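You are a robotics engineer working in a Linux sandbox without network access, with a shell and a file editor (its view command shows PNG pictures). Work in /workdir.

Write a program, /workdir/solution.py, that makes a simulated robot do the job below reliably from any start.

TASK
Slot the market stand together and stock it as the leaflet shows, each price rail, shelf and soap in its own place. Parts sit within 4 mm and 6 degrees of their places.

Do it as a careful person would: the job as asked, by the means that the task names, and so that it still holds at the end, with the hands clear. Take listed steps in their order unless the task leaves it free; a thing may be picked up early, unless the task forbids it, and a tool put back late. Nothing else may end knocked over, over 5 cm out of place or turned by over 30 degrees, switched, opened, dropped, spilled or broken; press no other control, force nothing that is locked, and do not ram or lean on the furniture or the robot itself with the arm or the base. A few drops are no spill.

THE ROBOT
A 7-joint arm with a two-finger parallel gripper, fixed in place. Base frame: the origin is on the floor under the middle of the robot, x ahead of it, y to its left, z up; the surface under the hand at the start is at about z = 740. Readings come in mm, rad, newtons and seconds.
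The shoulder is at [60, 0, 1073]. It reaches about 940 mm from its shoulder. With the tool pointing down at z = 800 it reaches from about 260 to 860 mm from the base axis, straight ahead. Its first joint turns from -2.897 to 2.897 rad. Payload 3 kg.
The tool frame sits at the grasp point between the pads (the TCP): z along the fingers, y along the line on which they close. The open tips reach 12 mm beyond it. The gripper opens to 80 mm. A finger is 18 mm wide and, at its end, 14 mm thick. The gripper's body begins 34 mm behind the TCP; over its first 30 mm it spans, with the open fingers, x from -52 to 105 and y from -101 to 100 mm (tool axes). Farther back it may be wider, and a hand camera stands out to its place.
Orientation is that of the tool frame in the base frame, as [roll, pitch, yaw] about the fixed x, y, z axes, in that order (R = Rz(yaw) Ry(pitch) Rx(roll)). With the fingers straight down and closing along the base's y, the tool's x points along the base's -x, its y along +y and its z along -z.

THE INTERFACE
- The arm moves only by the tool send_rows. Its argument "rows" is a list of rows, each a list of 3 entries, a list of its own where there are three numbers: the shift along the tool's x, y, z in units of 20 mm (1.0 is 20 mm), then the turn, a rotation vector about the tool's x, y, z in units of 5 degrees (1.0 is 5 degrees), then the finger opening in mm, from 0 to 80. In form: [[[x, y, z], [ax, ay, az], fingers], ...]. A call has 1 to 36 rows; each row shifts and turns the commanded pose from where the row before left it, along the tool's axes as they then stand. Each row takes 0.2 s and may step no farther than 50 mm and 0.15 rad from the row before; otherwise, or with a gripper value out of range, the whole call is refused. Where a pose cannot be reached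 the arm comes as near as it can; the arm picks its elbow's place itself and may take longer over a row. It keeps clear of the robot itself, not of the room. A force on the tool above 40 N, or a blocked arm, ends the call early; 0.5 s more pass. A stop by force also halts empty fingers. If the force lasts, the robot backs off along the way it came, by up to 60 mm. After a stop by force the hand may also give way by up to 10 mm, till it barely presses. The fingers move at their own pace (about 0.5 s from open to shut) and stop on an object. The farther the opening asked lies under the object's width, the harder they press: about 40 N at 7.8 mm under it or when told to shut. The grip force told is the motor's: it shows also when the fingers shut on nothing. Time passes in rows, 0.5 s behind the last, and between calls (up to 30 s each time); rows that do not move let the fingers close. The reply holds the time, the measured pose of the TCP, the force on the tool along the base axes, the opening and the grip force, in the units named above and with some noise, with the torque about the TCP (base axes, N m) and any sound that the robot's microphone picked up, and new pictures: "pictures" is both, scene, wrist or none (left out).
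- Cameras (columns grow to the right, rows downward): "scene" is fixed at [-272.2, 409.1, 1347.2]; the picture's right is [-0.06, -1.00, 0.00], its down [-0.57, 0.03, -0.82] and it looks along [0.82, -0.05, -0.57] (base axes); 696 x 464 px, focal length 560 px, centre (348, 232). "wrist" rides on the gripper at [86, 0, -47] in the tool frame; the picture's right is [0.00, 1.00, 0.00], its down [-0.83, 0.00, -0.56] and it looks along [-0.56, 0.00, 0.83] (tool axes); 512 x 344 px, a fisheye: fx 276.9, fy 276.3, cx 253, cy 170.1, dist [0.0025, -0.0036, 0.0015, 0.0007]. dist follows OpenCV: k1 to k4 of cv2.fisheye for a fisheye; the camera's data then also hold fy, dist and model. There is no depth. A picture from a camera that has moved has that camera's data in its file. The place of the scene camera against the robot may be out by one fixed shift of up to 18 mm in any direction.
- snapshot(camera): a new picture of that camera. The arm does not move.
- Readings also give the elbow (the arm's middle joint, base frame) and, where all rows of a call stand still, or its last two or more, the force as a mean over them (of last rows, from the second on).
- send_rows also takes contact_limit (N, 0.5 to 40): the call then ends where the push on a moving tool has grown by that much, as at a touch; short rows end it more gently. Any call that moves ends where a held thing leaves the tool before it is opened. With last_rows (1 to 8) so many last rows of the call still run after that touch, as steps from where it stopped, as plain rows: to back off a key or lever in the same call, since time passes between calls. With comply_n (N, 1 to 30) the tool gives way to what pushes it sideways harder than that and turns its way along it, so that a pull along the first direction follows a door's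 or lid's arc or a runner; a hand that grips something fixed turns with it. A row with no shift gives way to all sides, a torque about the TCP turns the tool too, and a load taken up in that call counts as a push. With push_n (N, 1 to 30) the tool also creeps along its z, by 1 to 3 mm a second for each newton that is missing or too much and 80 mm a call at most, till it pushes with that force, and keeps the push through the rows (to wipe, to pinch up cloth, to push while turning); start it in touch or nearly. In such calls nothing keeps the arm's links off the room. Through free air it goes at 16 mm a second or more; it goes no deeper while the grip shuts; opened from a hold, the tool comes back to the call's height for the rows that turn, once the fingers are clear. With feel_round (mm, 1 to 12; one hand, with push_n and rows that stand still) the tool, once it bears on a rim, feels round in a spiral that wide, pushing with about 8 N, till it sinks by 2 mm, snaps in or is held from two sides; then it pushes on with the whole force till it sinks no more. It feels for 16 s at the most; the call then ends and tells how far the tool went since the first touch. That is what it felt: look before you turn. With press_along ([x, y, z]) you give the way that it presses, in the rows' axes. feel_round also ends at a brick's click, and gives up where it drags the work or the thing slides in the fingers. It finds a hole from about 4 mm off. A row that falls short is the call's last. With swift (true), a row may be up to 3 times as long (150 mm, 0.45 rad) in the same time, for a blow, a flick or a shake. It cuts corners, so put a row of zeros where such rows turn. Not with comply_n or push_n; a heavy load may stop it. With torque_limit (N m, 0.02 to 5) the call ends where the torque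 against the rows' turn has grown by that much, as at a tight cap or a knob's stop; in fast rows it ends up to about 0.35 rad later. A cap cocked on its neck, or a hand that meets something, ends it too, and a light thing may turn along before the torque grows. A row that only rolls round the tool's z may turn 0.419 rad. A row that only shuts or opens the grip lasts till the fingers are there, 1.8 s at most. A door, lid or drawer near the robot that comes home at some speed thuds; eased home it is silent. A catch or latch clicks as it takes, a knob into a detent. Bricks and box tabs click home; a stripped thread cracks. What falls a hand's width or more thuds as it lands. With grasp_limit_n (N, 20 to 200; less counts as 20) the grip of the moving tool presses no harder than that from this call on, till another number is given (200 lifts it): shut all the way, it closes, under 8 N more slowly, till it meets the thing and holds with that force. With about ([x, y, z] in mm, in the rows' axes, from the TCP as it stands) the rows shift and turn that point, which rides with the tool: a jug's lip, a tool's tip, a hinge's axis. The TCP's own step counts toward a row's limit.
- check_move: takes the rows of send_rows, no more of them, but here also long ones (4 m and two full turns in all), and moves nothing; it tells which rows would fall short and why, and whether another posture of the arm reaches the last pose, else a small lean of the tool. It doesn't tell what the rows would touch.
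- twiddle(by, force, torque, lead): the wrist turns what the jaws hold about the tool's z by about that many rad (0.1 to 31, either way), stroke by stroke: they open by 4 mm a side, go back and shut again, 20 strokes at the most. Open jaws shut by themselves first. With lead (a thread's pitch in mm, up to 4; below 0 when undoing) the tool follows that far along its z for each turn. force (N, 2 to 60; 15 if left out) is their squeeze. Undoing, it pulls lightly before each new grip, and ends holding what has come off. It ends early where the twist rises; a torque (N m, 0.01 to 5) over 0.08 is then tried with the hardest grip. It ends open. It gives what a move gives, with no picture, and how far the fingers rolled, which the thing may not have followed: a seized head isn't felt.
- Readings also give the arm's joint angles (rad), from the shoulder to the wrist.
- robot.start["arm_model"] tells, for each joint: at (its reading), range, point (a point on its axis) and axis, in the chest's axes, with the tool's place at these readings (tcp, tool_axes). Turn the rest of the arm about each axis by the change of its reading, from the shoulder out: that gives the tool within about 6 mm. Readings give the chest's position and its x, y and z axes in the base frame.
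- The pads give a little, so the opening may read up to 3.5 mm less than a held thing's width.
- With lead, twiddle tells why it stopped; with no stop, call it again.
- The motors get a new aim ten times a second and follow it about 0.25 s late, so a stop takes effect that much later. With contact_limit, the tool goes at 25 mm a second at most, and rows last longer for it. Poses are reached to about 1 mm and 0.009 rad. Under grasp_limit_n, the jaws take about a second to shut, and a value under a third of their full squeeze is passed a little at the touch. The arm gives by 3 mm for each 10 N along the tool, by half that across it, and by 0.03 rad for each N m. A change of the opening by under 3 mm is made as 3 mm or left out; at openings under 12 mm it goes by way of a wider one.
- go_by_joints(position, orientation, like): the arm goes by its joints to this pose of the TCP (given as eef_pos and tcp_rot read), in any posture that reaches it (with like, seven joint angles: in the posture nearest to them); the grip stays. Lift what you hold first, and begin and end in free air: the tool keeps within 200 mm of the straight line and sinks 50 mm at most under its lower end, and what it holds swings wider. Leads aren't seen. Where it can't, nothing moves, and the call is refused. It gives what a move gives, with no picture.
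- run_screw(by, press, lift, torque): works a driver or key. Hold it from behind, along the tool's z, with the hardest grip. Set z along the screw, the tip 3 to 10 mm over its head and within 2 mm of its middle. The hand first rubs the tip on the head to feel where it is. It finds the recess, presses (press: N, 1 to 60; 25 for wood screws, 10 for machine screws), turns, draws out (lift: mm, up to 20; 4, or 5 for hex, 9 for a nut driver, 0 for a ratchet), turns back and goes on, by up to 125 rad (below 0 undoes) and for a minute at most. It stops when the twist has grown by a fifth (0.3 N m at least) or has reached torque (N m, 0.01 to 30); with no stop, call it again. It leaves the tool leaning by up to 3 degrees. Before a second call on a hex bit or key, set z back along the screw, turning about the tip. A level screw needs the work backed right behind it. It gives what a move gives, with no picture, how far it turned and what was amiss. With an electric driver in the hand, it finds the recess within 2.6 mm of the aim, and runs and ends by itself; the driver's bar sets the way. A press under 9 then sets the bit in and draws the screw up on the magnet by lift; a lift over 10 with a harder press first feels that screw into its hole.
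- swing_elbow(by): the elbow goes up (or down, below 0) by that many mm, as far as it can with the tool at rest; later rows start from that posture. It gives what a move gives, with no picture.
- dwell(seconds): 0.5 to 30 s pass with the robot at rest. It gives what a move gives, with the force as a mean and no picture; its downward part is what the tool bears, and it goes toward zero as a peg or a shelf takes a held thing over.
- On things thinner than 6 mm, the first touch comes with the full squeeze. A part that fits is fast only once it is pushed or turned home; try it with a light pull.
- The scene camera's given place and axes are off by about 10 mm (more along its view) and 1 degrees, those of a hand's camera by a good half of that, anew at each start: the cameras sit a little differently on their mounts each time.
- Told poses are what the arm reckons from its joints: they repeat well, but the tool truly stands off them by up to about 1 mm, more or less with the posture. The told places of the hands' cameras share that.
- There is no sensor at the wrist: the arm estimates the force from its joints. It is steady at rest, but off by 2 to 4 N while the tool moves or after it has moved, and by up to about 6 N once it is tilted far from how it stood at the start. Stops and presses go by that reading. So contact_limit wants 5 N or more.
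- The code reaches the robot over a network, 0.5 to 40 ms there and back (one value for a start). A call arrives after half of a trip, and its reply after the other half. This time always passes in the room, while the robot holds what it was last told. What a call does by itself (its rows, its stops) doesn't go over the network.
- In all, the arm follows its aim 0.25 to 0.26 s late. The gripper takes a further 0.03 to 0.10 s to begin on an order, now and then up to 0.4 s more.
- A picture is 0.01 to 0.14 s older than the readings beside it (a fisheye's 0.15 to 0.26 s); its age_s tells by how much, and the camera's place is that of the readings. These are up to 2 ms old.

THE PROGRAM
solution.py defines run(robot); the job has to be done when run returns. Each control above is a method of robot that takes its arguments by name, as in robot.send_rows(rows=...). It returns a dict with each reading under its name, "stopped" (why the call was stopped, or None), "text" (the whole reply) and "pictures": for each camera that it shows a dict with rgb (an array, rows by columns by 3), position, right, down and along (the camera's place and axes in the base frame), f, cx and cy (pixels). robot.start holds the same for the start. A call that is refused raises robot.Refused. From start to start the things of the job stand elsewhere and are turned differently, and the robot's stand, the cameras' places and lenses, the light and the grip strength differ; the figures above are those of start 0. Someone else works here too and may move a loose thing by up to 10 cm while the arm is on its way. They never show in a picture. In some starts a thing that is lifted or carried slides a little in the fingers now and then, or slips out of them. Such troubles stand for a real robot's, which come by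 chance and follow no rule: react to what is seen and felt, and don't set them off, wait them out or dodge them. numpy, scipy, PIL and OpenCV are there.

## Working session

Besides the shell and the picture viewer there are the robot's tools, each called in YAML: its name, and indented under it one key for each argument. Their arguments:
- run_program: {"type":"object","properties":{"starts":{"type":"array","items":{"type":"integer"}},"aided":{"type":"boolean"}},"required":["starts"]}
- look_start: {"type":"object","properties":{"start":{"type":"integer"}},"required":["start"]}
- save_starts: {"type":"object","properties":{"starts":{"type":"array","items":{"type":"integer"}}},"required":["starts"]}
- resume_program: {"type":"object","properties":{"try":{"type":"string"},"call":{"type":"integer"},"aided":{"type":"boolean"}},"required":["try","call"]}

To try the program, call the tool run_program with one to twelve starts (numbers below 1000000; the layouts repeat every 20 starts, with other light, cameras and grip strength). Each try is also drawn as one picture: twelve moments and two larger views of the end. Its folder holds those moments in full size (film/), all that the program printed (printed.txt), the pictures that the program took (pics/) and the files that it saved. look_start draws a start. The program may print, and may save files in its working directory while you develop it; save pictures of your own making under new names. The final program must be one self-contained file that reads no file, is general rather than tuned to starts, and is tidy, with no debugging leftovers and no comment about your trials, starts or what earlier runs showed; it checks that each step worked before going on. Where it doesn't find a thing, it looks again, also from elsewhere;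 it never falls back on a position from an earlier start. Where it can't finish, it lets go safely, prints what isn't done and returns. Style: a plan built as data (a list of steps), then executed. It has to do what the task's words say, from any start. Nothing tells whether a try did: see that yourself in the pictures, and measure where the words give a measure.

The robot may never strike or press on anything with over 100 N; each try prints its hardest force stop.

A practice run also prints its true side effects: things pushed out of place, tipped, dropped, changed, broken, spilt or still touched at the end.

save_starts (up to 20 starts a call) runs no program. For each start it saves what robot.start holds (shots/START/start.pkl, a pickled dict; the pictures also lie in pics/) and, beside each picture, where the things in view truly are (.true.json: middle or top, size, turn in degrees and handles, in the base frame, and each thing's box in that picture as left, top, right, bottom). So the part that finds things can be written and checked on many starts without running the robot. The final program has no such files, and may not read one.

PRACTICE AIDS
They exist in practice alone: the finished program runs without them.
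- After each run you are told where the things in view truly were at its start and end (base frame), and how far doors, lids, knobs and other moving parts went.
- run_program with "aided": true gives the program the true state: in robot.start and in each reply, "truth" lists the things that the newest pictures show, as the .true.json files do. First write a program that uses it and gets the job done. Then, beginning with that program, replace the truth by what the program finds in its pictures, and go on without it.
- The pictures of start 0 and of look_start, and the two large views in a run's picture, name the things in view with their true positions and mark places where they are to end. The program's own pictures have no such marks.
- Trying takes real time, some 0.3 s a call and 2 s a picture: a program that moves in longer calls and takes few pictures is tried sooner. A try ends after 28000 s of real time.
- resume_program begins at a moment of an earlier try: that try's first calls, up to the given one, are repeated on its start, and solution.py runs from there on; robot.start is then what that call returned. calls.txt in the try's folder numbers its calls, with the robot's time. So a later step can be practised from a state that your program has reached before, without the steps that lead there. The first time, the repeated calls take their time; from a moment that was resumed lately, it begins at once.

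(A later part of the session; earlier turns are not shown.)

```bash
cd /workdir && cat src/g_grips.py src/h_job.py dev/hook.py dev/build.py dev/core.py dev/mont.py
```

```text
# ---------------------------------------------------------------- the plan and the grips

# How far above its seat a part is clear of it.
ENTRY = {"panel": 16.0, "rail": 34.0, "sign": 36.0, "shelf": 8.0, "candle": 4.0, "soap": 4.0, "tin": 4.0}
GOODS = ("candle", "soap", "tin")
LOOSE = (*GOODS, "sign")              # what can stand on the bare table


@dataclass(eq=False)
class Step:
    kind: str
    place: str
    seat: np.ndarray                  # in the base's frame
    guides: tuple                     # the parts that form the seat
    thing: Thing = None


def make_plan(wares, soaps):
    """The leaflet's steps, for the wares from the lowest tier up and the soaps from left to right."""
    tiers = {ware: (name, pose(0, y, GROOVE_FLOOR + z))
             for ware, name, y, z in zip(wares, ("lowest", "middle", "top"), RISERS, TREADS)}
    plan = [Step("panel", f"{side} groove", pose(x, 0, GROOVE_FLOOR), ("base",))
            for side, x in (("left", -GROOVE_X), ("right", GROOVE_X))]
    plan += [Step(f"{ware} rail", f"{name} slots", tier @ pose(0, SLOT_AT, -RAIL_HEIGHT), ("panel",))
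             for ware, (name, tier) in tiers.items()]
    plan += [Step(f"{ware} shelf", f"{name} tabs", tier @ pose(0, TAB_AT), ("panel", f"{ware} rail"))
             for ware, (name, tier) in tiers.items()]
    plan += [Step("sign", "posts", pose(0, POST_SLOT_Y, GROOVE_FLOOR + POST_SLOT_FLOOR - SIGN_NOTCH), ("panel",))]
    goods = {"candle": ["candle"] * 2, "soap": [f"{colour} soap" for colour in soaps], "tin": ["tin"] * 3}
    for ware, kinds in goods.items():
        name, tier = tiers[ware]
        plan += [Step(kind, f"pocket {i + 1} of the {name} shelf", tier @ pose(x, TAB_AT, POCKET_FLOOR),
                      (f"{ware} shelf",)) for i, (kind, x) in enumerate(zip(kinds, POCKETS[ware]))]
    return plan


@dataclass
class Grip:
    T: np.ndarray                     # the tool's pose in the part's frame
    width: float
    opening: float                    # before the grip and after it
    cost: float = 0.0
    force: float = 200.0


@cache
def grips_for(kind):
    family = kind.split()[-1]
    if family == "panel":
        grips = [Grip(hand_pose((0, y + TAB_AT, z - 3), 90, lean), 6, 26, (131 - z) / 20 + lean / 20)
                 for y, z in zip(RISERS, TREADS) for lean in (20, 28, 35, 42)]
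        panel = [Thing(kind, SHAPES[kind], np.eye(4))]
        return [grip for grip in grips if clearance(hand_shape(26), grip.T, panel) > 6]
    if family in ("rail", "sign"):
        z = RAIL_HEIGHT - 5 if family == "rail" else SIGN_HEIGHT - 9
        return [Grip(hand_pose((x, 0, z), heading), 6, 18) for x, heading in ((-37, 0), (37, 180))]
    if kind == "candle shelf":
        return [Grip(hand_pose((x, 0, FINGER_TIP + 2), heading), 50, 62) for x, heading in ((-37, 0), (37, 180))]
    if family == "shelf":
        y, wall, opening = (-20.9, 8.3, 20) if kind == "tin shelf" else (-18.0, 14.1, 22)
        return [Grip(hand_pose((0, y, POCKET_FLOOR + FINGER_TIP + 0.6), heading), wall, opening) for heading in (0, 180)]
    width, _, height = SHAPES[kind].high - SHAPES[kind].low
    z = max(height - 6, 20.5)
    grips = [Grip(hand_pose((0, 0, z), 90, lean), width, width + 8, abs(lean - 15) / 10, 25) for lean in (0, 8, 15, 22)]
    if family == "soap":
        grips += [Grip(hand_pose((0, 0, z), 0, lean), 20, 30, 2, 25) for lean in (0, 15)]
    return grips


def turns_of(thing):
    """The turns about the upright that leave a thing looking the same."""
    if thing.shape.round:
        return range(0, 360, 15)
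    return (0, 180) if thing.family in ("soap", "shelf") else (0,)


def hand_cost(bench, grip, T, lift, *but, least=2.5):
    """How awkward a grip is on a part at T that comes or goes straight up; infinite if it can't be had."""
    tool = T @ grip.T
    reach = min(reach_margin(tool), reach_margin(raised(tool, lift)))
    if reach < 0:
        return np.inf
    cost = 15 / (reach + 4)
    for dz in (0, 6, 20, 45):
        room = bench.room(hand_shape(round(grip.opening)), raised(tool, dz), *but)
        if room < least:
            return np.inf
        cost += 8 / (room + 1)
    return cost


def ways_to_take(bench, thing, *but):
    """Triples of cost, grip and the thing's pose, best first."""
    poses = [thing.T @ pose(yaw=turn) for turn in turns_of(thing)]
    ways = [(grip.cost + hand_cost(bench, grip, T, 30, thing, *but), grip, T)
            for grip in grips_for(thing.kind) for T in poses]
    return sorted((way for way in ways if way[0] < np.inf), key=lambda way: way[0])


def best_way(bench, thing, goal, *but):
    """The best grip, and pose of the thing, with which it can be taken and also put at the goal; or None."""
    lift = ENTRY[thing.family] + 10
    put = {id(grip): hand_cost(bench, grip, goal, lift, thing, *but, least=1.0) for grip in grips_for(thing.kind)}
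    ways = [(cost + put[id(grip)], grip, T) for cost, grip, T in ways_to_take(bench, thing, *but)]
    return min((way for way in ways if way[0] < np.inf), key=lambda way: way[0], default=None)


def reachable(kind, T, margin):
    lift = ENTRY[kind.split()[-1]] + 10
    return any(min(reach_margin(T @ grip.T), reach_margin(raised(T @ grip.T, lift))) > margin
               for grip in grips_for(kind))


def toward_robot(T):
    """The quarter turn of a thing's pose whose y axis points most nearly away from the robot."""
    return T @ pose(yaw=90 * np.round(wrap(bearing_of(T[:3, 3]) - 90 - yaw_of(T)) / 90))


def hook_poses(tip):
    """Tool poses that lean toward the robot, with the fingers' lowest edge at the origin of `tip`."""
    poses = [hand_pose((0, 0, 0), heading, lean) for heading, lean in ((-90, -20), (-90, -30), (-90, -40), (90, 15))]
    return [tip @ shifted(T, -min(apply(T, [(-9, 0, FINGER_TIP), (9, 0, FINGER_TIP)]), key=lambda p: p[2]))
            for T in poses]


# ---------------------------------------------------------------- doing the job

SEATED = spread_of(3, 3, 3, 3, 3, 3)
NUDGES = ((0, 0), (0, 0), (0, 1.3), (0, -1.3), (1.3, 0), (-1.3, 0), (0, 2.6), (0, -2.6))


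class Builder(Bench):
    def __init__(self, robot):
        super().__init__(robot)
        self.plan = []

    # ------------------------------------------------------------ measuring

    def stand(self):
        return [thing for thing in self.besides() if thing.seat is not None]

    def in_hand(self, view):
        return [Thing(self.held.kind, self.held.shape, view.tool @ self.hold)] if self.held else []

    def fit_stand(self, views, parts, sigma, **how):
        shape = joined([(part.shape, part.seat) for part in parts])
        return fit_edges(views, shape, self.base.T, sigma, self.besides(*parts) + self.in_hand(views[-1]), **how)

    def move_stand(self, T):
        for part in self.stand():
            part.T = T @ part.seat

    def measure_stand(self, views):
        """Note where the stand is now; look for it if it has been moved."""
        fit = self.fit_stand(views, self.stand(), spread_of(3, 3, 0.5, 0.1, 0.1, 1.5))
        if not fit.good:
            views = [self.look_at(self.base.middle, turn, 60, 380) for turn in (-30, 30)]
            shape = joined([(part.shape, part.seat) for part in self.stand()])
            near = self.base.T[:2, 3]
            for _, T in search(views, shape, pose(z=self.table), near - 135, near + 135, self.on_table):
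                self.move_stand(T @ pose(yaw=180 * round(wrap(yaw_of(self.base.T) - yaw_of(T)) / 180)))
                fit = self.fit_stand(views, self.stand(), RESTING)
                if fit.good:
                    break
            else:
                raise Trouble("the stand can't be made out")
        self.move_stand(self.upright(fit.T, self.table))

    @staticmethod
    def upright(T, z):
        return pose(T[0, 3], T[1, 3], z, yaw_of(T))

    def measure(self, thing, views):
        """Note where a thing at rest is now; False if the views don't show it there."""
        fit = fit_edges(views, thing.shape, thing.T, RESTING * [0.5, 0.5, 1, 1, 1, 0.7], self.besides(thing))
        if not fit.good or likeness(views, thing.shape, fit.T[None])[0] < 0.35:
            return False
        thing.T = self.upright(fit.T, thing.T[2, 3])
        return True

    def measure_hold(self, views, grip):
        """Note how the held part sits between the fingers, where it may have slid or swung."""
        closing = abs(grip.T[:3, 1]) > 0.7
        sigma = spread_of(*np.where(closing, 0.3, 1.5), *np.where(closing, 1.5, 0.2))
        if self.held.family == "shelf":
            sigma[3] = np.radians(1.5)
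        fit = fit_edges([view.from_tool() for view in views], self.held.shape, self.hold, sigma,
                        reaches=(10, 6, 4, 3, 2), about=grip.T[:3, 3])
        if fit.good:
            self.hold = fit.T

    def find_again(self, thing):
        """Look for a thing round where it was last known."""
        for turn, dip in ((0, 75), (60, 60), (-60, 60)):
            view = self.look_at(thing.middle, turn, dip, 330)
            T = self.spot(thing.kind, [view], thing)
            if T is not None:
                if thing.family != "panel":
                    T = T @ pose(yaw=180 * round(wrap(yaw_of(thing.T) - yaw_of(T)) / 180))
                thing.T = self.upright(T, T[2, 3])
                return
        raise Trouble(f"the {thing.kind} can't be found")

    # ------------------------------------------------------------ taking and putting

    def take(self, thing, grip, T):
        """Look at a thing from just above it, grip it and lift it."""
        thing.T = T
        self.arm.grip(80)
        self.travel(from_polar(*within_reach(to_polar(raised(T @ grip.T, 85)))))
        if not self.measure(thing, [self.picture()]):
            self.find_again(thing)
            raise Trouble(f"the {thing.kind} has been moved")
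        self.arm.grip(grip.opening)
        self.travel(raised(thing.T @ grip.T, 32))
        self.measure(thing, [self.picture()])
        goal = thing.T @ grip.T
        self.arm.settle(raised(goal, 24))
        if not self.arm.feel(goal, 3.0) and gap(self.arm.tool, goal) > 2.5:
            raise Trouble(f"the fingers met something on their way to the {thing.kind}")
        self.arm.settle(goal)
        if not -4.5 < self.arm.grip(0, grip.force) - grip.width < 2.5:
            raise Trouble(f"the fingers missed the {thing.kind}")
        slide = (inv(thing.T @ grip.T) @ self.arm.tool)[:3, 3] * [1, 0, 1]
        self.held, self.hold = thing, inv(grip.T @ pose(*slide))
        thing.seat = None
        if not self.arm.line(raised(self.arm.tool, 30), 6.0):
            raise Trouble(f"the {thing.kind} didn't come up")

    def let_go(self, grip):
        thing, thing.T = self.held, self.arm.tool @ self.hold
        self.held = None
        self.arm.grip(grip.opening)
        self.arm.line(raised(self.arm.tool, 35), 12.0)

    def insert(self, step, grip):
        """Bring the held part over its seat, measure both, and feel it home."""
        entry = ENTRY[self.held.family]
        guides = [part for part in self.stand() if part.kind in step.guides]

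        def aim(stand, height, nudge=(0, 0)):
            return stand @ pose(*nudge, height) @ step.seat @ inv(self.hold)

        self.travel(from_polar(*within_reach(to_polar(aim(self.base.T, entry + 50)))))
        above = self.picture()
        self.measure_hold([above], grip)
        self.measure_stand([above])
        self.travel(aim(self.base.T, entry + 10))
        for nudge in NUDGES:
            self.arm.settle(aim(self.base.T, entry + 8))
            view = self.picture()
            self.measure_hold([view], grip)
            fit = self.fit_stand([view], guides, spread_of(1, 1, 0.5, 0.1, 0.1, 0.3), reaches=(5, 3, 2, 2))
            stand = fit.T if fit.good else self.base.T
            self.arm.settle(aim(stand, entry + 2, nudge))
            self.arm.feel(aim(stand, -3.5, nudge), 1.5)
            if self.arm.tool[2, 3] - aim(stand, 0)[2, 3] < min(entry / 2, 3.0):
                self.arm.line(raised(self.arm.tool, 1.0))
                return
            self.arm.line(raised(self.arm.tool, aim(stand, entry + 8)[2, 3] - self.arm.tool[2, 3]), 6.0)
        raise Trouble(f"the {step.kind} doesn't go in")

    def sits(self, step, view):
        """Whether a picture shows the step's part in its seat."""
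        thing = step.thing
        self.measure_stand([view])
        fit = fit_edges([view], thing.shape, thing.T, SEATED, self.besides(thing))
        return fit.good and gap(fit.T, thing.T) < 3 and (thing.shape.round or turn_between(fit.T, thing.T) < 4)

    # ------------------------------------------------------------ making way

    def loose(self, *but):
        return [thing for thing in self.besides(*but) if thing.family in LOOSE and thing.seat is None]

    def needed_space(self, thing):
        """The stand as it will be, and the hand where the parts still to come will have it."""
        parts, hands = [], []
        for step in self.plan:
            parts.append(Thing(step.kind, SHAPES[step.kind], self.base.T @ step.seat))
            if step.thing is None and parts[-1].family not in LOOSE:
                starts = [other.T for other in self.besides(thing) if other.kind == step.kind]
                hands += [Thing("hand", hand_shape(30), T @ grip.T)
                          for T in (parts[-1].T, *starts) for grip in grips_for(step.kind)]
        return parts, hands

    def free_spots(self, thing, avoid):
        """Poses on the bare table with room for a thing, the near and roomy ones first."""
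        points = np.vstack([apply(other.T, other.shape.skin) for other in (*self.besides(thing), *avoid)])
        taken = cKDTree(points[points[:, 2] < self.table + thing.shape.high[2] + 10, :2])
        spots = lattice((*self.base.T[:2, 3] - 520, -180), (*self.base.T[:2, 3] + 520, 160), 20)
        spots = spots[self.on_table(spots[:, :2], 25) & (np.linalg.norm(spots[:, :2] - SHOULDER[:2], axis=1) < 800)]
        poses = turned_to(pose(z=self.table), spots)
        foot = lattice(thing.shape.low * [1, 1, 0], thing.shape.high * [1, 1, 0], 25)
        feet = (foot @ poses[:, :3, :3].transpose(0, 2, 1) + poses[:, None, :3, 3])[..., :2]
        room = taken.query(feet, distance_upper_bound=50)[0].min(1).clip(max=50) * self.on_table(feet, 15).all(1)
        cost = np.linalg.norm(spots[:, :2] - thing.T[:2, 3], axis=1) - 8 * room
        return poses[room > 14][np.argsort(cost[room > 14])]

    def set_aside(self, thing, keep_clear=()):
        """Stand a thing on a free spot of the table from which it can go to its seat."""
        step = next(step for step in self.plan if step.kind == thing.kind and step.thing is None)
        parts, hands = self.needed_space(thing)
        for _, grip, T in ways_to_take(self, thing)[:3]:
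            for spot in self.free_spots(thing, [*hands, *keep_clear])[:600]:
                if hand_cost(self, grip, spot, 30, thing, least=4.0) < np.inf:
                    way = best_way(self, Thing(thing.kind, thing.shape, spot), self.base.T @ step.seat, thing)
                    if way and clearance(hand_shape(round(way[1].opening)), way[2] @ way[1].T, parts) > 8:
                        self.take(thing, grip, T)
                        return self.stand_at(spot, grip)
        raise Trouble(f"the {thing.kind} can't be set aside")

    def stand_at(self, spot, grip):
        self.travel(raised(spot, 55) @ inv(self.hold))
        self.measure_hold([self.picture()], grip)
        self.arm.settle(raised(spot, 8) @ inv(self.hold))
        self.arm.feel(raised(spot, -4) @ inv(self.hold), 1.0, 6.0)
        thing = self.held
        self.let_go(grip)
        thing.T = self.upright(thing.T, self.table)

    def drag(self, thing, tip, opening, distance):
        """Hook the fingers in at `tip`, a pose on the thing, and draw it that far toward the robot."""
        pull = -distance * tip[:3, 1]
        grips = [Grip(T, 0, opening) for T in hook_poses(np.eye(4))]
        costs = [hand_cost(self, grip, tip, 25, least=-1.0) for grip in grips]
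        if min(costs) == np.inf:
            raise Trouble(f"the {thing.kind} is out of reach")
        goal = tip @ grips[int(np.argmin(costs))].T
        self.arm.grip(opening)
        self.travel(raised(goal, 25))
        self.arm.settle(raised(goal, 18))
        if not self.arm.feel(goal, 1.0, 6.0):
            self.arm.line(raised(self.arm.tool, 1.2))
        self.arm.feel(shifted(self.arm.tool, pull), 3.0, 25.0)
        self.arm.line(shifted(self.arm.tool, 3 * tip[:3, 1] + 35 * UP), 8.0)
        self.arm.grip(80)

    def draw_shelf_nearer(self, shelf):
        """Slide a shelf along its bars until the hand can reach down on it."""
        if not self.measure(shelf, [self.look_at(shelf.middle)]):
            self.find_again(shelf)
        T, others = toward_robot(shelf.T), [thing for thing in self.besides(shelf) if thing.family != "rack"]
        distance = 5
        while (not reachable(shelf.kind, T @ pose(y=-distance), 14)
               and clearance(shelf.shape, T @ pose(y=-distance - 5), others) > 5 and distance < 110):
            distance += 5
        pocket = min(POCKETS[shelf.kind.split()[0]], key=abs)
        self.drag(shelf, T @ pose(pocket, -3, POCKET_FLOOR + 0.5), 0, distance + 6)
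        shelf.T = T @ pose(y=-distance)

    def place_base(self):
        """Choose the stand's front, and draw the base nearer if a seat is out of reach."""
        def pull_needed(T):
            along = toward_robot(T)[:3, 1]
            return next((d for d in range(0, 70, 5) if all(
                reachable(step.kind, shifted(T, -d * along) @ step.seat, 10) for step in self.plan)), 70)

        def cost(T):
            aside = abs(wrap(yaw_of(T) + 90 - bearing_of(T[:3, 3])))
            blocked = sum(min(hand_cost(self, grip, T @ step.seat, 30, *self.loose(), least=1.0)
                              for grip in grips_for(step.kind)) == np.inf for step in self.plan)
            return aside / 5 + pull_needed(T) + 5 * blocked + 500 * (aside > 115)

        self.move_stand(min((self.base.T @ pose(yaw=turn) for turn in (0, 180)), key=cost))
        distance = pull_needed(self.base.T)
        if distance:
            T = toward_robot(self.base.T)
            after = Thing("base", self.base.shape, shifted(self.base.T, -distance * T[:3, 1]))
            for thing in self.loose():
                if clearance(thing.shape, thing.T, [after]) < 8:
                    self.set_aside(thing, [after])
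            self.measure_stand([self.look_at(self.base.middle)])
            T = toward_robot(self.base.T)
            depth = apply(inv(T) @ self.base.T, self.base.shape.skin)[:, 1].max()
            self.drag(self.base, T @ pose(0, depth + 13, 9), 80, distance + 7)
            self.move_stand(shifted(self.base.T, -distance * T[:3, 1]))
            self.measure_stand([self.look_at(self.base.middle)])

    def make_way(self, thing, goal):
        """Do something about a thing that can't be taken to its seat as it stands."""
        if thing.family == "shelf" and not reachable(thing.kind, toward_robot(thing.T), 4):
            return self.draw_shelf_nearer(thing)
        if thing.family in GOODS and ways_to_take(self, thing):
            return self.set_aside(thing)
        loose = self.loose(thing)
        way = best_way(self, thing, goal, *loose) or next(iter(ways_to_take(self, thing, *loose)), None)
        if way:
            hands = [Thing("hand", hand_shape(round(way[1].opening)), T @ way[1].T) for T in (way[2], goal)]
            for other in sorted(loose, key=lambda other: clearance(other.shape, other.T, hands))[:1]:
                return self.set_aside(other, hands)
        raise Trouble(f"the {thing.kind} can't be reached")

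    # ------------------------------------------------------------ steps

    def attempt(self, step):
        goal = self.base.T @ step.seat
        things = [thing for thing in self.things if thing.kind == step.kind and thing.seat is None]
        if not things:
            raise Trouble(f"no {step.kind} has been found")
        ways = [(*way, thing) for thing in things for way in [best_way(self, thing, goal)] if way]
        if not ways:
            return self.make_way(things[0], goal)
        _, grip, T, thing = min(ways, key=lambda way: way[0])
        self.take(thing, grip, T)
        self.insert(step, grip)
        self.let_go(grip)
        step.thing, thing.seat, thing.T = thing, step.seat, self.base.T @ step.seat
        self.arm.grip(80)
        if not self.sits(step, self.look_at(thing.middle, 25, 55, 260)):
            print("NOT SEATED", step.kind)

    def carry_out(self, step):
        for _ in range(5):
            try:
                self.attempt(step)
            except Trouble as trouble:
                print(f"{step.kind}: {trouble}")
                if self.held:
                    raise
                self.arm.line(raised(self.arm.tool, 40))
            if step.thing:
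                return
        raise Trouble("giving up")


def run(robot):
    builder = Builder(robot)
    builder.plan = make_plan(*builder.read_leaflet(builder.survey()))
    builder.place_base()
    for step in builder.plan:
        builder.carry_out(step)


# ======== dev hook (not in the final program)
import pickle, time, traceback, functools, io
np.set_printoptions(precision=2, suppress=True, linewidth=200)
_LOG = {'views': [], 'fits': [], 'calls': []}
_OUT = io.StringIO(); _B = [None]; _DEPTH = [0]; _BRIEF = []
def P(*a):
    t = _B[0].arm.reading.get('time_s', 0) if _B[0] else 0
    print(f'[{len(_LOG["calls"])} {t:.0f}s]' + ' ' * _DEPTH[0], *a, file=_OUT)
def _d(T): return np.r_[T[:3, 3], Rotation.from_matrix(T[:3, :3]).as_euler('xyz', degrees=True)]
def _short(a):
    if isinstance(a, (Thing, Step)): return a.kind
    if isinstance(a, Grip): return 'grip' + str(_d(a.T @ DOWN).round())
    if isinstance(a, np.ndarray) and a.shape == (4, 4): return str(_d(a).round(1))
    if isinstance(a, View): return f'v{a.n}'
    if isinstance(a, (list, tuple)): return '[' + ','.join(_short(x) for x in a[:8]) + ']'
    return str(a)
def _trace(cls, name):
    f = getattr(cls, name)
    @functools.wraps(f)
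    def g(self, *a, **k):
        P(name, *map(_short, a)); _DEPTH[0] += 1
        try: r = f(self, *a, **k)
        finally: _DEPTH[0] -= 1
        if r is not None: P(' ->', name, _short(r))
        return r
    setattr(cls, name, g)
for _n in TRACE:
    if hasattr(Builder, _n): _trace(Builder, _n)
_fit = fit_edges
def fit_edges(views, shape, T, sigma, others=(), *a, **k):
    r = _fit(views, shape, T, sigma, others, *a, **k)
    if _B[0].plan or _B[0].base is None:
        name = next((n for n, s in SHAPES.items() if s is shape), 'stand')
        hand = np.allclose(views[0].tool, np.eye(4))
        piv = k.get('about', shape.middle * [1, 1, 0]); D = pose(*-piv) @ inv(T) @ r.T @ pose(*piv)
        P(f'fit#{len(_LOG["fits"])}', name, 'HELD' if hand else '', _short(views), f'share {r.share:.2f} n {r.count} moved', _d(D), 'sd', np.r_[r.spread[:3], np.degrees(r.spread[3:])])
        _LOG['fits'].append(dict(name=name, views=[v.n for v in views], hand=hand, T0=T, T=r.T, sigma=sigma, k={x: y for x, y in k.items() if x != 'usable'}, a=a,
                                 shape=(shape.boxes, shape.edges.astype(np.float32)) if name == 'stand' else None, others=[(o.kind, o.T.copy(), o.shape.boxes) for o in others]))
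    return r
_pic = Bench.picture
def _picture(self):
    v = _pic(self); v.n = len(_LOG['views']); _LOG['views'].append((self.robot.shot, v.tool, v.opening, len(_LOG['calls']))); return v
Bench.picture = _picture
_feel = Arm.feel
def _feel2(self, goal, *a, **k):
    t0 = self.tool; r = _feel(self, goal, *a, **k)
    P('feel free' if r else 'feel TOUCH', 'start-goal', (t0[:3, 3] - goal[:3, 3]), 'end-goal', self.tool[:3, 3] - goal[:3, 3], 'rot', round(turn_between(self.tool, goal), 2), 'F', self.reading['force'], 'M', self.reading['torque']); return r
Arm.feel = _feel2
_grip = Arm.grip
def _grip2(self, *a, **k):
    r = _grip(self, *a, **k); P('grip', a, '->', r, self.reading['finger_force'], 'F', self.reading['force']); return r
Arm.grip = _grip2
class _Proxy:
    def __init__(s, r): s.r = r; s.start = r.start; s.Refused = r.Refused
    def __getattr__(s, n):
        def call(**k):
            r = getattr(s.r, n)(**k)
            _LOG['calls'].append((n, k, {x: y for x, y in r.items() if x != 'pictures'}))
            if n == 'snapshot':
                s.shot = dict(r['pictures'][k['camera']])
            else:
                txt = r.get('text', '')
                if r.get('stopped') and 'contact_limit' not in k or 'out of reach' in txt or 'sound' in txt.lower() or 'heard' in txt.lower():
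                    P('!!', r.get('stopped'), '|', ' '.join(l for l in txt.splitlines() if any(w in l.lower() for w in ('reach', 'sound', 'heard', 'stop')))[:300])
            return r
        return call
_init = Builder.__init__
def _init2(self, robot): _init(self, robot); _B[0] = self
Builder.__init__ = _init2
_print = print
def print(*a, **k):
    if 'file' in k: return _print(*a, **k)
    P('PRINT', *a); _BRIEF.append(f'[{len(_LOG["calls"])}] ' + ' '.join(map(str, a)))
_run = run
def run(robot):
    t0 = time.time()
    try: _run(_Proxy(robot))
    except Exception:
        P(traceback.format_exc()); _BRIEF.append(traceback.format_exc()[-500:])
    b = _B[0]
    _LOG.update(mount=b.mount, tint=b.tint, table=b.table, things=[(t.kind, t.T, t.seat) for t in b.things], outline=b.outline and b.outline.points[b.outline.vertices], scene=robot.start['pictures']['scene'])
    pickle.dump(_LOG, open('log.pkl', 'wb')); open('trace.txt', 'w').write(_OUT.getvalue())
    _print('\n'.join(_BRIEF)[-900:]); _print(f'done {sum(s.thing is not None for s in b.plan)}/17 calls {len(_LOG["calls"])} pics {len(_LOG["views"])} real {time.time() - t0:.0f}s')
import glob,sys
src=''.join(open(f).read() for f in sorted(glob.glob('/workdir/src/*.py')))
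if 'final' not in sys.argv:
    src+='\nTRACE='+repr('survey find_kit read_leaflet place_base attempt take insert let_go sits set_aside stand_at drag draw_shelf_nearer make_way find_again recover inspect press_home right_up'.split())+'\n'+open('/workdir/dev/hook.py').read()
    for a in sys.argv[1:]: src+='\n'+open(a).read()
open('/workdir/solution.py','w').write(src.rstrip()+'\n')
compile(src,'solution.py','exec'); print(len(src.splitlines()),'lines')
import glob,sys,pickle,os
src=''.join(open(f).read() for f in sorted(glob.glob('/workdir/src/*.py')))
open('/workdir/dev/_sol.py','w').write(src)
sys.path.insert(0,'/workdir/dev')
from _sol import *
import _sol
from mont import mont
np.set_printoptions(precision=2,suppress=True,linewidth=170)
def toolpose(r):
    T=np.eye(4); T[:3,:3]=Rotation.from_euler('xyz',r['tcp_rot']).as_matrix(); T[:3,3]=r['eef_pos']; return T
def load(run,mount=None):
    L=pickle.load(open(f'/workdir/runs/{run}/log.pkl','rb')); mount=np.zeros(6) if mount is None else mount
    out={}
    for t,r in L:
        if 'wrist' in r['pictures']:
            q=r.get('last',r); out[t]=View(r['pictures']['wrist'],mount,toolpose(q),q['opening'])
    return out,L,mount
def overlay(v,items,sc=2,gam=0.75,crop=None,mask=False):
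    im=(255*(v.rgb/255.)**gam).astype(np.uint8)[...,::-1].copy()
    if mask: im[v.hand_mask(0.0)]//=2
    im=cv2.resize(im,None,fx=sc,fy=sc,interpolation=cv2.INTER_CUBIC)
    for shape,T,others in items:
        e,room=visible_edges(v,shape,T,others)
        if not len(e): continue
        uv=v.project(apply(T,e[:,0])); q,n,w=match_edges(v,e,room,T,2)
        for u,qq,ww in zip(uv,q,w):
            ok=ww>0 and np.linalg.norm(u-qq)<1
            cv2.circle(im,(int((u[0]+.5)*sc),int((u[1]+.5)*sc)),1,(0,255,0) if ok else (0,0,255),-1)
    if crop: im=im[crop[1]*sc:crop[3]*sc,crop[0]*sc:crop[2]*sc]
    return im
def desc(T): return np.r_[T[:3,3],Rotation.from_matrix(T[:3,:3]).as_euler('xyz',degrees=True)]
import cv2,numpy as np,sys
def mont(files,out,cols=2,sc=1.8):
    ims=[cv2.imread(f) if isinstance(f,str) else f for f in files]
    h=max(i.shape[0] for i in ims); w=max(i.shape[1] for i in ims)
    ims=[cv2.copyMakeBorder(i,0,h-i.shape[0],0,w-i.shape[1],cv2.BORDER_CONSTANT) for i in ims]
    while len(ims)%cols: ims.append(np.zeros_like(ims[0]))
    m=np.vstack([np.hstack(ims[i:i+cols]) for i in range(0,len(ims),cols)])
    cv2.imwrite(out,cv2.resize(m,None,fx=sc,fy=sc,interpolation=cv2.INTER_CUBIC))
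if __name__=='__main__':
    mont(sys.argv[4:],sys.argv[1],int(sys.argv[2]),float(sys.argv[3]))
```

```bash
cd /workdir && ls runs; ls runs/007*/ | head -30; wc runs/007*/trace.txt; sed -n 150,330p runs/007*/trace.txt | cut -c1-220
```

```text
002_start11
003_start0
004_start0
005_start0
006_start1
006_start10
006_start11
006_start13
006_start16
006_start17
006_start18
006_start3
006_start4
006_start9
007_start5
calls.txt
film
film.png
log.pkl
pics
printed.txt
solution.py
trace.txt
  255  4386 24034 runs/007_start5/trace.txt
[251 303s]    stand_at [ 832.8  153.2  740.5    0.     0.  -120. ] grip[ 37.   0.  71.   0.  -0. 180.]
[254 308s]     fit#79 sign HELD [v33] share 0.95 n 89 moved [-0.46 -0.23 -0.22 -0.06 -0.09  0.06] sd [0.47 0.15 1.1  0.12 0.44 0.08]
[259 315s]     feel TOUCH start-goal [-0.17  0.37 11.84] end-goal [ 0.33 -0.13  4.04] rot 0.21 F [1.3, -0.6, 1.6] M [0.07, 0.25, 0.12]
[259 315s]     let_go grip[ 37.   0.  71.   0.  -0. 180.]
[261 317s]      grip (18,) -> 18.0 0.1 F [1.8, -0.4, 1.5]
[262 318s] attempt tin rail
[262 318s]  take tin rail grip[ 37.   0.  29.   0.  -0. 180.] [611.4  78.9 744.3   0.3   0.1 -52.6]
[264 321s]   grip (80,) -> 80.1 0.1 F [0.3, -0.8, 0.6]
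[267 325s]   fit#80 tin rail  [v34] share 1.00 n 100 moved [ 0.37 -0.62 -0.05 -0.05 -0.06 -0.16] sd [0.33 0.17 0.44 0.28 0.23 0.06]
[269 327s]   grip (18,) -> 18.0 0.0 F [2.1, -1.3, 0.4]
[272 329s]   fit#81 tin rail  [v35] share 1.00 n 81 moved [-0.53  0.11 -0.15  0.21  0.03  0.01] sd [0.52 0.16 0.49 0.26 0.29 0.06]
[277 335s]   feel free start-goal [-0.33 -0.45 23.97] end-goal [1.07 1.05 0.27] rot 0.27 F [1.7, -0.7, 1.0] M [-0.03, 0.19, 0.09]
[283 341s]   grip (0, 200.0) -> 5.3 36.3 F [2.1, -3.0, 1.2]
[284 343s]  insert tin rail grip[ 37.   0.  29.   0.  -0. 180.]
[287 348s]   fit#82 tin rail HELD [v36] share 0.93 n 71 moved [ 0.35 -0.52 -0.24 -0.17  0.4  -0.07] sd [0.21 0.11 0.76 0.15 0.29 0.08]
[287 348s]   fit#83 stand  [v36] share 0.85 n 366 moved [-0.36 -0.03  0.31 -0.03 -0.06  0.01] sd [0.1  0.08 0.15 0.05 0.05 0.04]
[294 354s]   fit#84 tin rail HELD [v37] share 0.92 n 71 moved [-0.17 -0.14 -0.35 -0.02 -0.14 -0.08] sd [0.21 0.11 0.76 0.15 0.29 0.08]
[294 354s]   fit#85 stand  [v37] share 0.86 n 140 moved [ 0.38 -0.44  1.24 -0.03 -0.11 -0.1 ] sd [0.13 0.14 0.22 0.09 0.08 0.05]
[299 364s]   feel TOUCH start-goal [-0.6  -0.17 39.29] end-goal [0.3  0.03 2.39] rot 0.27 F [0.8, -1.8, 1.9] M [0.07, 0.07, 0.15]
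[300 364s]  let_go grip[ 37.   0.  29.   0.  -0. 180.]
[302 367s]   grip (18,) -> 18.3 0.0 F [0.9, -1.8, 1.6]
[305 370s]  grip (80,) -> 80.1 0.0 F [0.3, -1.4, 1.1]
[308 374s]  sits tin rail v38
[308 374s]   fit#86 stand  [v38] share 0.96 n 1019 moved [ 0.43  0.23  0.8  -0.11  0.04  0.02] sd [0.08 0.12 0.12 0.06 0.06 0.06]
[308 374s]   fit#87 tin rail  [v38] share 1.00 n 239 moved [0.24 0.38 1.13 0.66 0.04 0.01] sd [0.41 0.56 0.88 0.38 0.84 0.59]
[308 374s]   -> sits True
[308 374s] attempt soap rail
[308 374s]  take soap rail grip[ 37.   0.  29.   0.  -0. 180.] [637.2  98.4 744.7  -0.1  -0.  -52.8]
[310 376s]   grip (80,) -> 80.1 0.0 F [2.2, -0.8, 0.2]
[313 380s]   fit#88 soap rail  [v39] share 0.99 n 99 moved [ 0.38 -0.03 -0.03  0.08  0.01  0.03] sd [0.33 0.18 0.45 0.28 0.24 0.06]
[315 383s]   grip (18,) -> 18.5 0.1 F [0.5, -2.0, 0.3]
[318 385s]   fit#89 soap rail  [v40] share 0.95 n 78 moved [-0.26 -0.02  0.01 -0.01 -0.05  0.01] sd [0.66 0.16 0.49 0.26 0.29 0.06]
[323 391s]   feel free start-goal [ 0.    0.35 24.71] end-goal [-0.2   0.15 -0.19] rot 0.29 F [1.6, -1.5, 1.7] M [0.04, 0.25, 0.23]
[329 396s]   grip (0, 200.0) -> 5.3 36.3 F [0.6, 0.3, 0.2]
[330 398s]  insert soap rail grip[ 37.   0.  29.   0.  -0. 180.]
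[333 404s]   fit#90 soap rail HELD [v41] share 0.94 n 68 moved [-0.55 -0.41 -0.86  0.    0.19 -0.13] sd [0.22 0.12 0.8  0.15 0.29 0.09]
[333 404s]   fit#91 stand  [v41] share 0.94 n 741 moved [-0.44 -0.25  0.64 -0.01 -0.03  0.  ] sd [0.07 0.06 0.11 0.05 0.04 0.03]
[340 410s]   fit#92 soap rail HELD [v42] share 0.93 n 69 moved [ 0.02  0.14  0.31  0.02 -0.05  0.  ] sd [0.22 0.11 0.8  0.15 0.29 0.08]
[340 410s]   fit#93 stand  [v42] share 0.88 n 275 moved [ 0.29 -0.1   1.43  0.02 -0.06 -0.02] sd [0.09 0.12 0.15 0.08 0.05 0.04]
[345 420s]   feel TOUCH start-goal [ 0.01  0.27 39.18] end-goal [0.01 0.27 2.58] rot 0.39 F [1.5, -2.3, 3.0] M [-0.07, 0.18, 0.14]
[346 421s]  let_go grip[ 37.   0.  29.   0.  -0. 180.]
[348 423s]   grip (18,) -> 18.3 0.0 F [1.9, -2.4, 1.6]
[351 426s]  grip (80,) -> 80.1 0.2 F [1.1, -1.1, 0.0]
[354 432s]  sits soap rail v43
[354 432s]   fit#94 stand  [v43] share 0.95 n 1393 moved [ 0.26 -0.01  1.07 -0.    0.08  0.11] sd [0.08 0.09 0.11 0.05 0.06 0.04]
[354 432s]   fit#95 soap rail  [v43] share 1.00 n 241 moved [ 0.03 -0.    1.46  0.8  -0.1  -0.  ] sd [0.42 0.55 0.87 0.37 0.84 0.6 ]
[354 432s]   -> sits True
[354 432s] attempt candle rail
[354 432s]  take candle rail grip[ 37.   0.  29.   0.  -0. 180.] [578.8  66.4 744.5  -0.3  -0.2 -52.6]
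[356 434s]   grip (80,) -> 80.1 0.1 F [2.3, -0.1, 1.9]
[359 438s]   fit#96 candle rail  [v44] share 0.90 n 90 moved [ 0.01 -0.36 -0.04  0.1   0.01 -0.17] sd [3.94 0.17 0.5  0.28 0.3  0.06]
[361 441s]   grip (18,) -> 18.0 0.0 F [1.0, -1.3, 2.3]
[364 443s]   fit#97 candle rail  [v45] share 0.95 n 76 moved [ 3.06  0.12  0.06 -0.09 -0.06  0.01] sd [0.72 0.16 0.49 0.26 0.29 0.06]
[369 449s]   feel free start-goal [-0.38 -0.33 24.22] end-goal [ 0.62 -0.23 -0.78] rot 0.12 F [-0.3, -3.4, 1.2] M [0.21, 0.02, 0.15]
[375 454s]   grip (0, 200.0) -> 5.3 35.9 F [2.7, -3.0, 1.2]
[376 456s]  insert candle rail grip[ 37.   0.  29.   0.  -0. 180.]
[379 463s]   fit#98 candle rail HELD [v46] share 0.56 n 45 moved [-0.74 -0.56  0.07 -0.09 -0.83 -0.13] sd [1.21 0.13 1.03 0.17 1.03 0.11]
[379 463s]   fit#99 stand  [v46] share 0.93 n 980 moved [ 0.05 -0.32  1.13  0.06  0.01 -0.01] sd [0.07 0.06 0.1  0.04 0.03 0.03]
[386 469s]   fit#100 candle rail HELD [v47] share 0.68 n 47 moved [-0.21  0.08  0.55  0.07 -1.08 -0.09] sd [1.43 0.12 1.04 0.18 1.04 0.1 ]
[386 469s]   fit#101 stand  [v47] share 0.89 n 385 moved [ 0.18  0.02  1.26 -0.01 -0.05 -0.03] sd [0.09 0.11 0.09 0.06 0.04 0.04]
[391 476s]   feel TOUCH start-goal [ 0.15 -0.04 40.22] end-goal [-0.45  0.16 22.32] rot 0.28 F [2.7, -0.5, 2.8] M [0.01, 0.22, 0.04]
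[398 482s]   fit#102 candle rail HELD [v48] share 0.70 n 49 moved [-0.29 -0.02 -0.9   0.15 -0.12 -0.03] sd [1.38 0.12 0.97 0.17 0.94 0.1 ]
[398 482s]   fit#103 stand  [v48] share 0.87 n 369 moved [ 0.18  0.09  1.4  -0.02  0.01 -0.03] sd [0.1  0.11 0.09 0.06 0.04 0.04]
[403 490s]   feel TOUCH start-goal [-0.45  0.49 38.53] end-goal [ 0.15  0.19 21.53] rot 0.16 F [2.2, -2.2, 0.9] M [0.02, 0.26, 0.16]
[410 496s]   fit#104 candle rail HELD [v49] share 0.70 n 49 moved [-0.18 -0.13 -0.11  0.07 -0.51  0.01] sd [1.45 0.12 1.01 0.17 0.98 0.1 ]
[410 496s]   fit#105 stand  [v49] share 0.88 n 376 moved [ 0.21  0.18  1.58 -0.01 -0.03  0.05] sd [0.1  0.11 0.09 0.06 0.04 0.04]
[415 501s]   feel TOUCH start-goal [ 0.29 -0.12 39.61] end-goal [-0.01 -0.32 36.91] rot 0.47 F [1.7, -2.6, 2.4] M [0.05, 0.16, 0.01]
[422 507s]   fit#106 candle rail HELD [v50] share 0.68 n 48 moved [-0.19 -0.27 -0.14  0.03 -0.64  0.07] sd [1.46 0.11 0.94 0.17 0.9  0.1 ]
[422 507s]   fit#107 stand  [v50] share 0.87 n 366 moved [ 0.27  0.35  1.59 -0.01  0.01  0.07] sd [0.1  0.11 0.09 0.06 0.04 0.04]
[427 515s]   feel TOUCH start-goal [ 0.39 -1.   40.1 ] end-goal [-0.71  0.9  20.8 ] rot 0.69 F [0.4, -1.2, 1.1] M [0.24, 0.13, 0.23]
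[434 521s]   fit#108 candle rail HELD [v51] share 0.67 n 47 moved [-0.07 -0.06 -0.32  0.07 -0.24  0.04] sd [1.46 0.12 0.9  0.17 0.86 0.11]
[434 521s]   fit#109 stand  [v51] share 0.91 n 391 moved [ 0.27 -0.25  1.49  0.04 -0.   -0.09] sd [0.1  0.11 0.09 0.06 0.04 0.04]
[439 529s]   feel TOUCH start-goal [ 0.14  0.54 39.45] end-goal [-0.06  0.24 20.65] rot 0.31 F [0.0, -0.1, 1.2] M [-0.12, 0.06, -0.04]
[446 535s]   fit#110 candle rail HELD [v52] share 0.67 n 46 moved [-0.24  0.09  0.85  0.07 -0.58 -0.05] sd [1.47 0.12 0.95 0.17 0.92 0.11]
[446 535s]   fit#111 stand  [v52] share 0.89 n 367 moved [ 0.11  0.22  1.41  0.08 -0.06 -0.13] sd [0.1  0.12 0.1  0.06 0.05 0.04]
[451 543s]   feel TOUCH start-goal [ 0.66  0.44 39.55] end-goal [ 0.26  0.34 21.45] rot 0.31 F [0.7, -1.4, 2.8] M [-0.06, 0.13, 0.02]
[458 549s]   fit#112 candle rail HELD [v53] share 0.66 n 44 moved [-0.17  0.1   0.03  0.11 -0.47 -0.01] sd [1.48 0.13 0.92 0.17 0.88 0.12]
[458 549s]   fit#113 stand  [v53] share 0.93 n 399 moved [ 0.23  0.6   1.6  -0.01 -0.04  0.06] sd [0.09 0.11 0.09 0.05 0.04 0.03]
[461 552s]   feel TOUCH start-goal [ 0.2   0.02 39.45] end-goal [ 0.6   0.22 38.65] rot 0.06 F [1.9, 0.0, 1.3] M [-0.25, 0.2, 0.15]
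[468 558s]   fit#114 candle rail HELD [v54] share 0.67 n 46 moved [-0.14 -0.03  0.53  0.04 -0.43 -0.02] sd [1.49 0.12 0.94 0.17 0.89 0.1 ]
[468 558s]   fit#115 stand  [v54] share 0.87 n 369 moved [ 0.38  0.53  1.3  -0.01 -0.05  0.02] sd [0.1  0.11 0.09 0.06 0.04 0.03]
[473 564s]   feel TOUCH start-goal [-0.31  1.09 40.07] end-goal [ 0.29  0.59 37.47] rot 0.46 F [1.1, -2.7, 1.6] M [0.15, 0.15, 0.13]
[474 565s] PRINT candle rail: the candle rail doesn't go in
[474 565s] Traceback (most recent call last):
  File "solution.py", line 1544, in run
    try: _run(_Proxy(robot))
         ~~~~^^^^^^^^^^^^^^^
  File "solution.py", line 1463, in run
    builder.carry_out(step)
    ~~~~~~~~~~~~~~~~~^^^^^^
  File "solution.py", line 1447, in carry_out
    self.attempt(step)
    ~~~~~~~~~~~~^^^^^^
  File "solution.py", line 1489, in g
    try: r = f(self, *a, **k)
             ~^^^^^^^^^^^^^^^
  File "solution.py", line 1437, in attempt
    self.insert(step, grip)
    ~~~~~~~~~~~^^^^^^^^^^^^
  File "solution.py", line 1489, in g
    try: r = f(self, *a, **k)
             ~^^^^^^^^^^^^^^^
  File "solution.py", line 1293, in insert
    raise Trouble(f"the {step.kind} doesn't go in")
<run_path>.Trouble: the candle rail doesn't go in
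```

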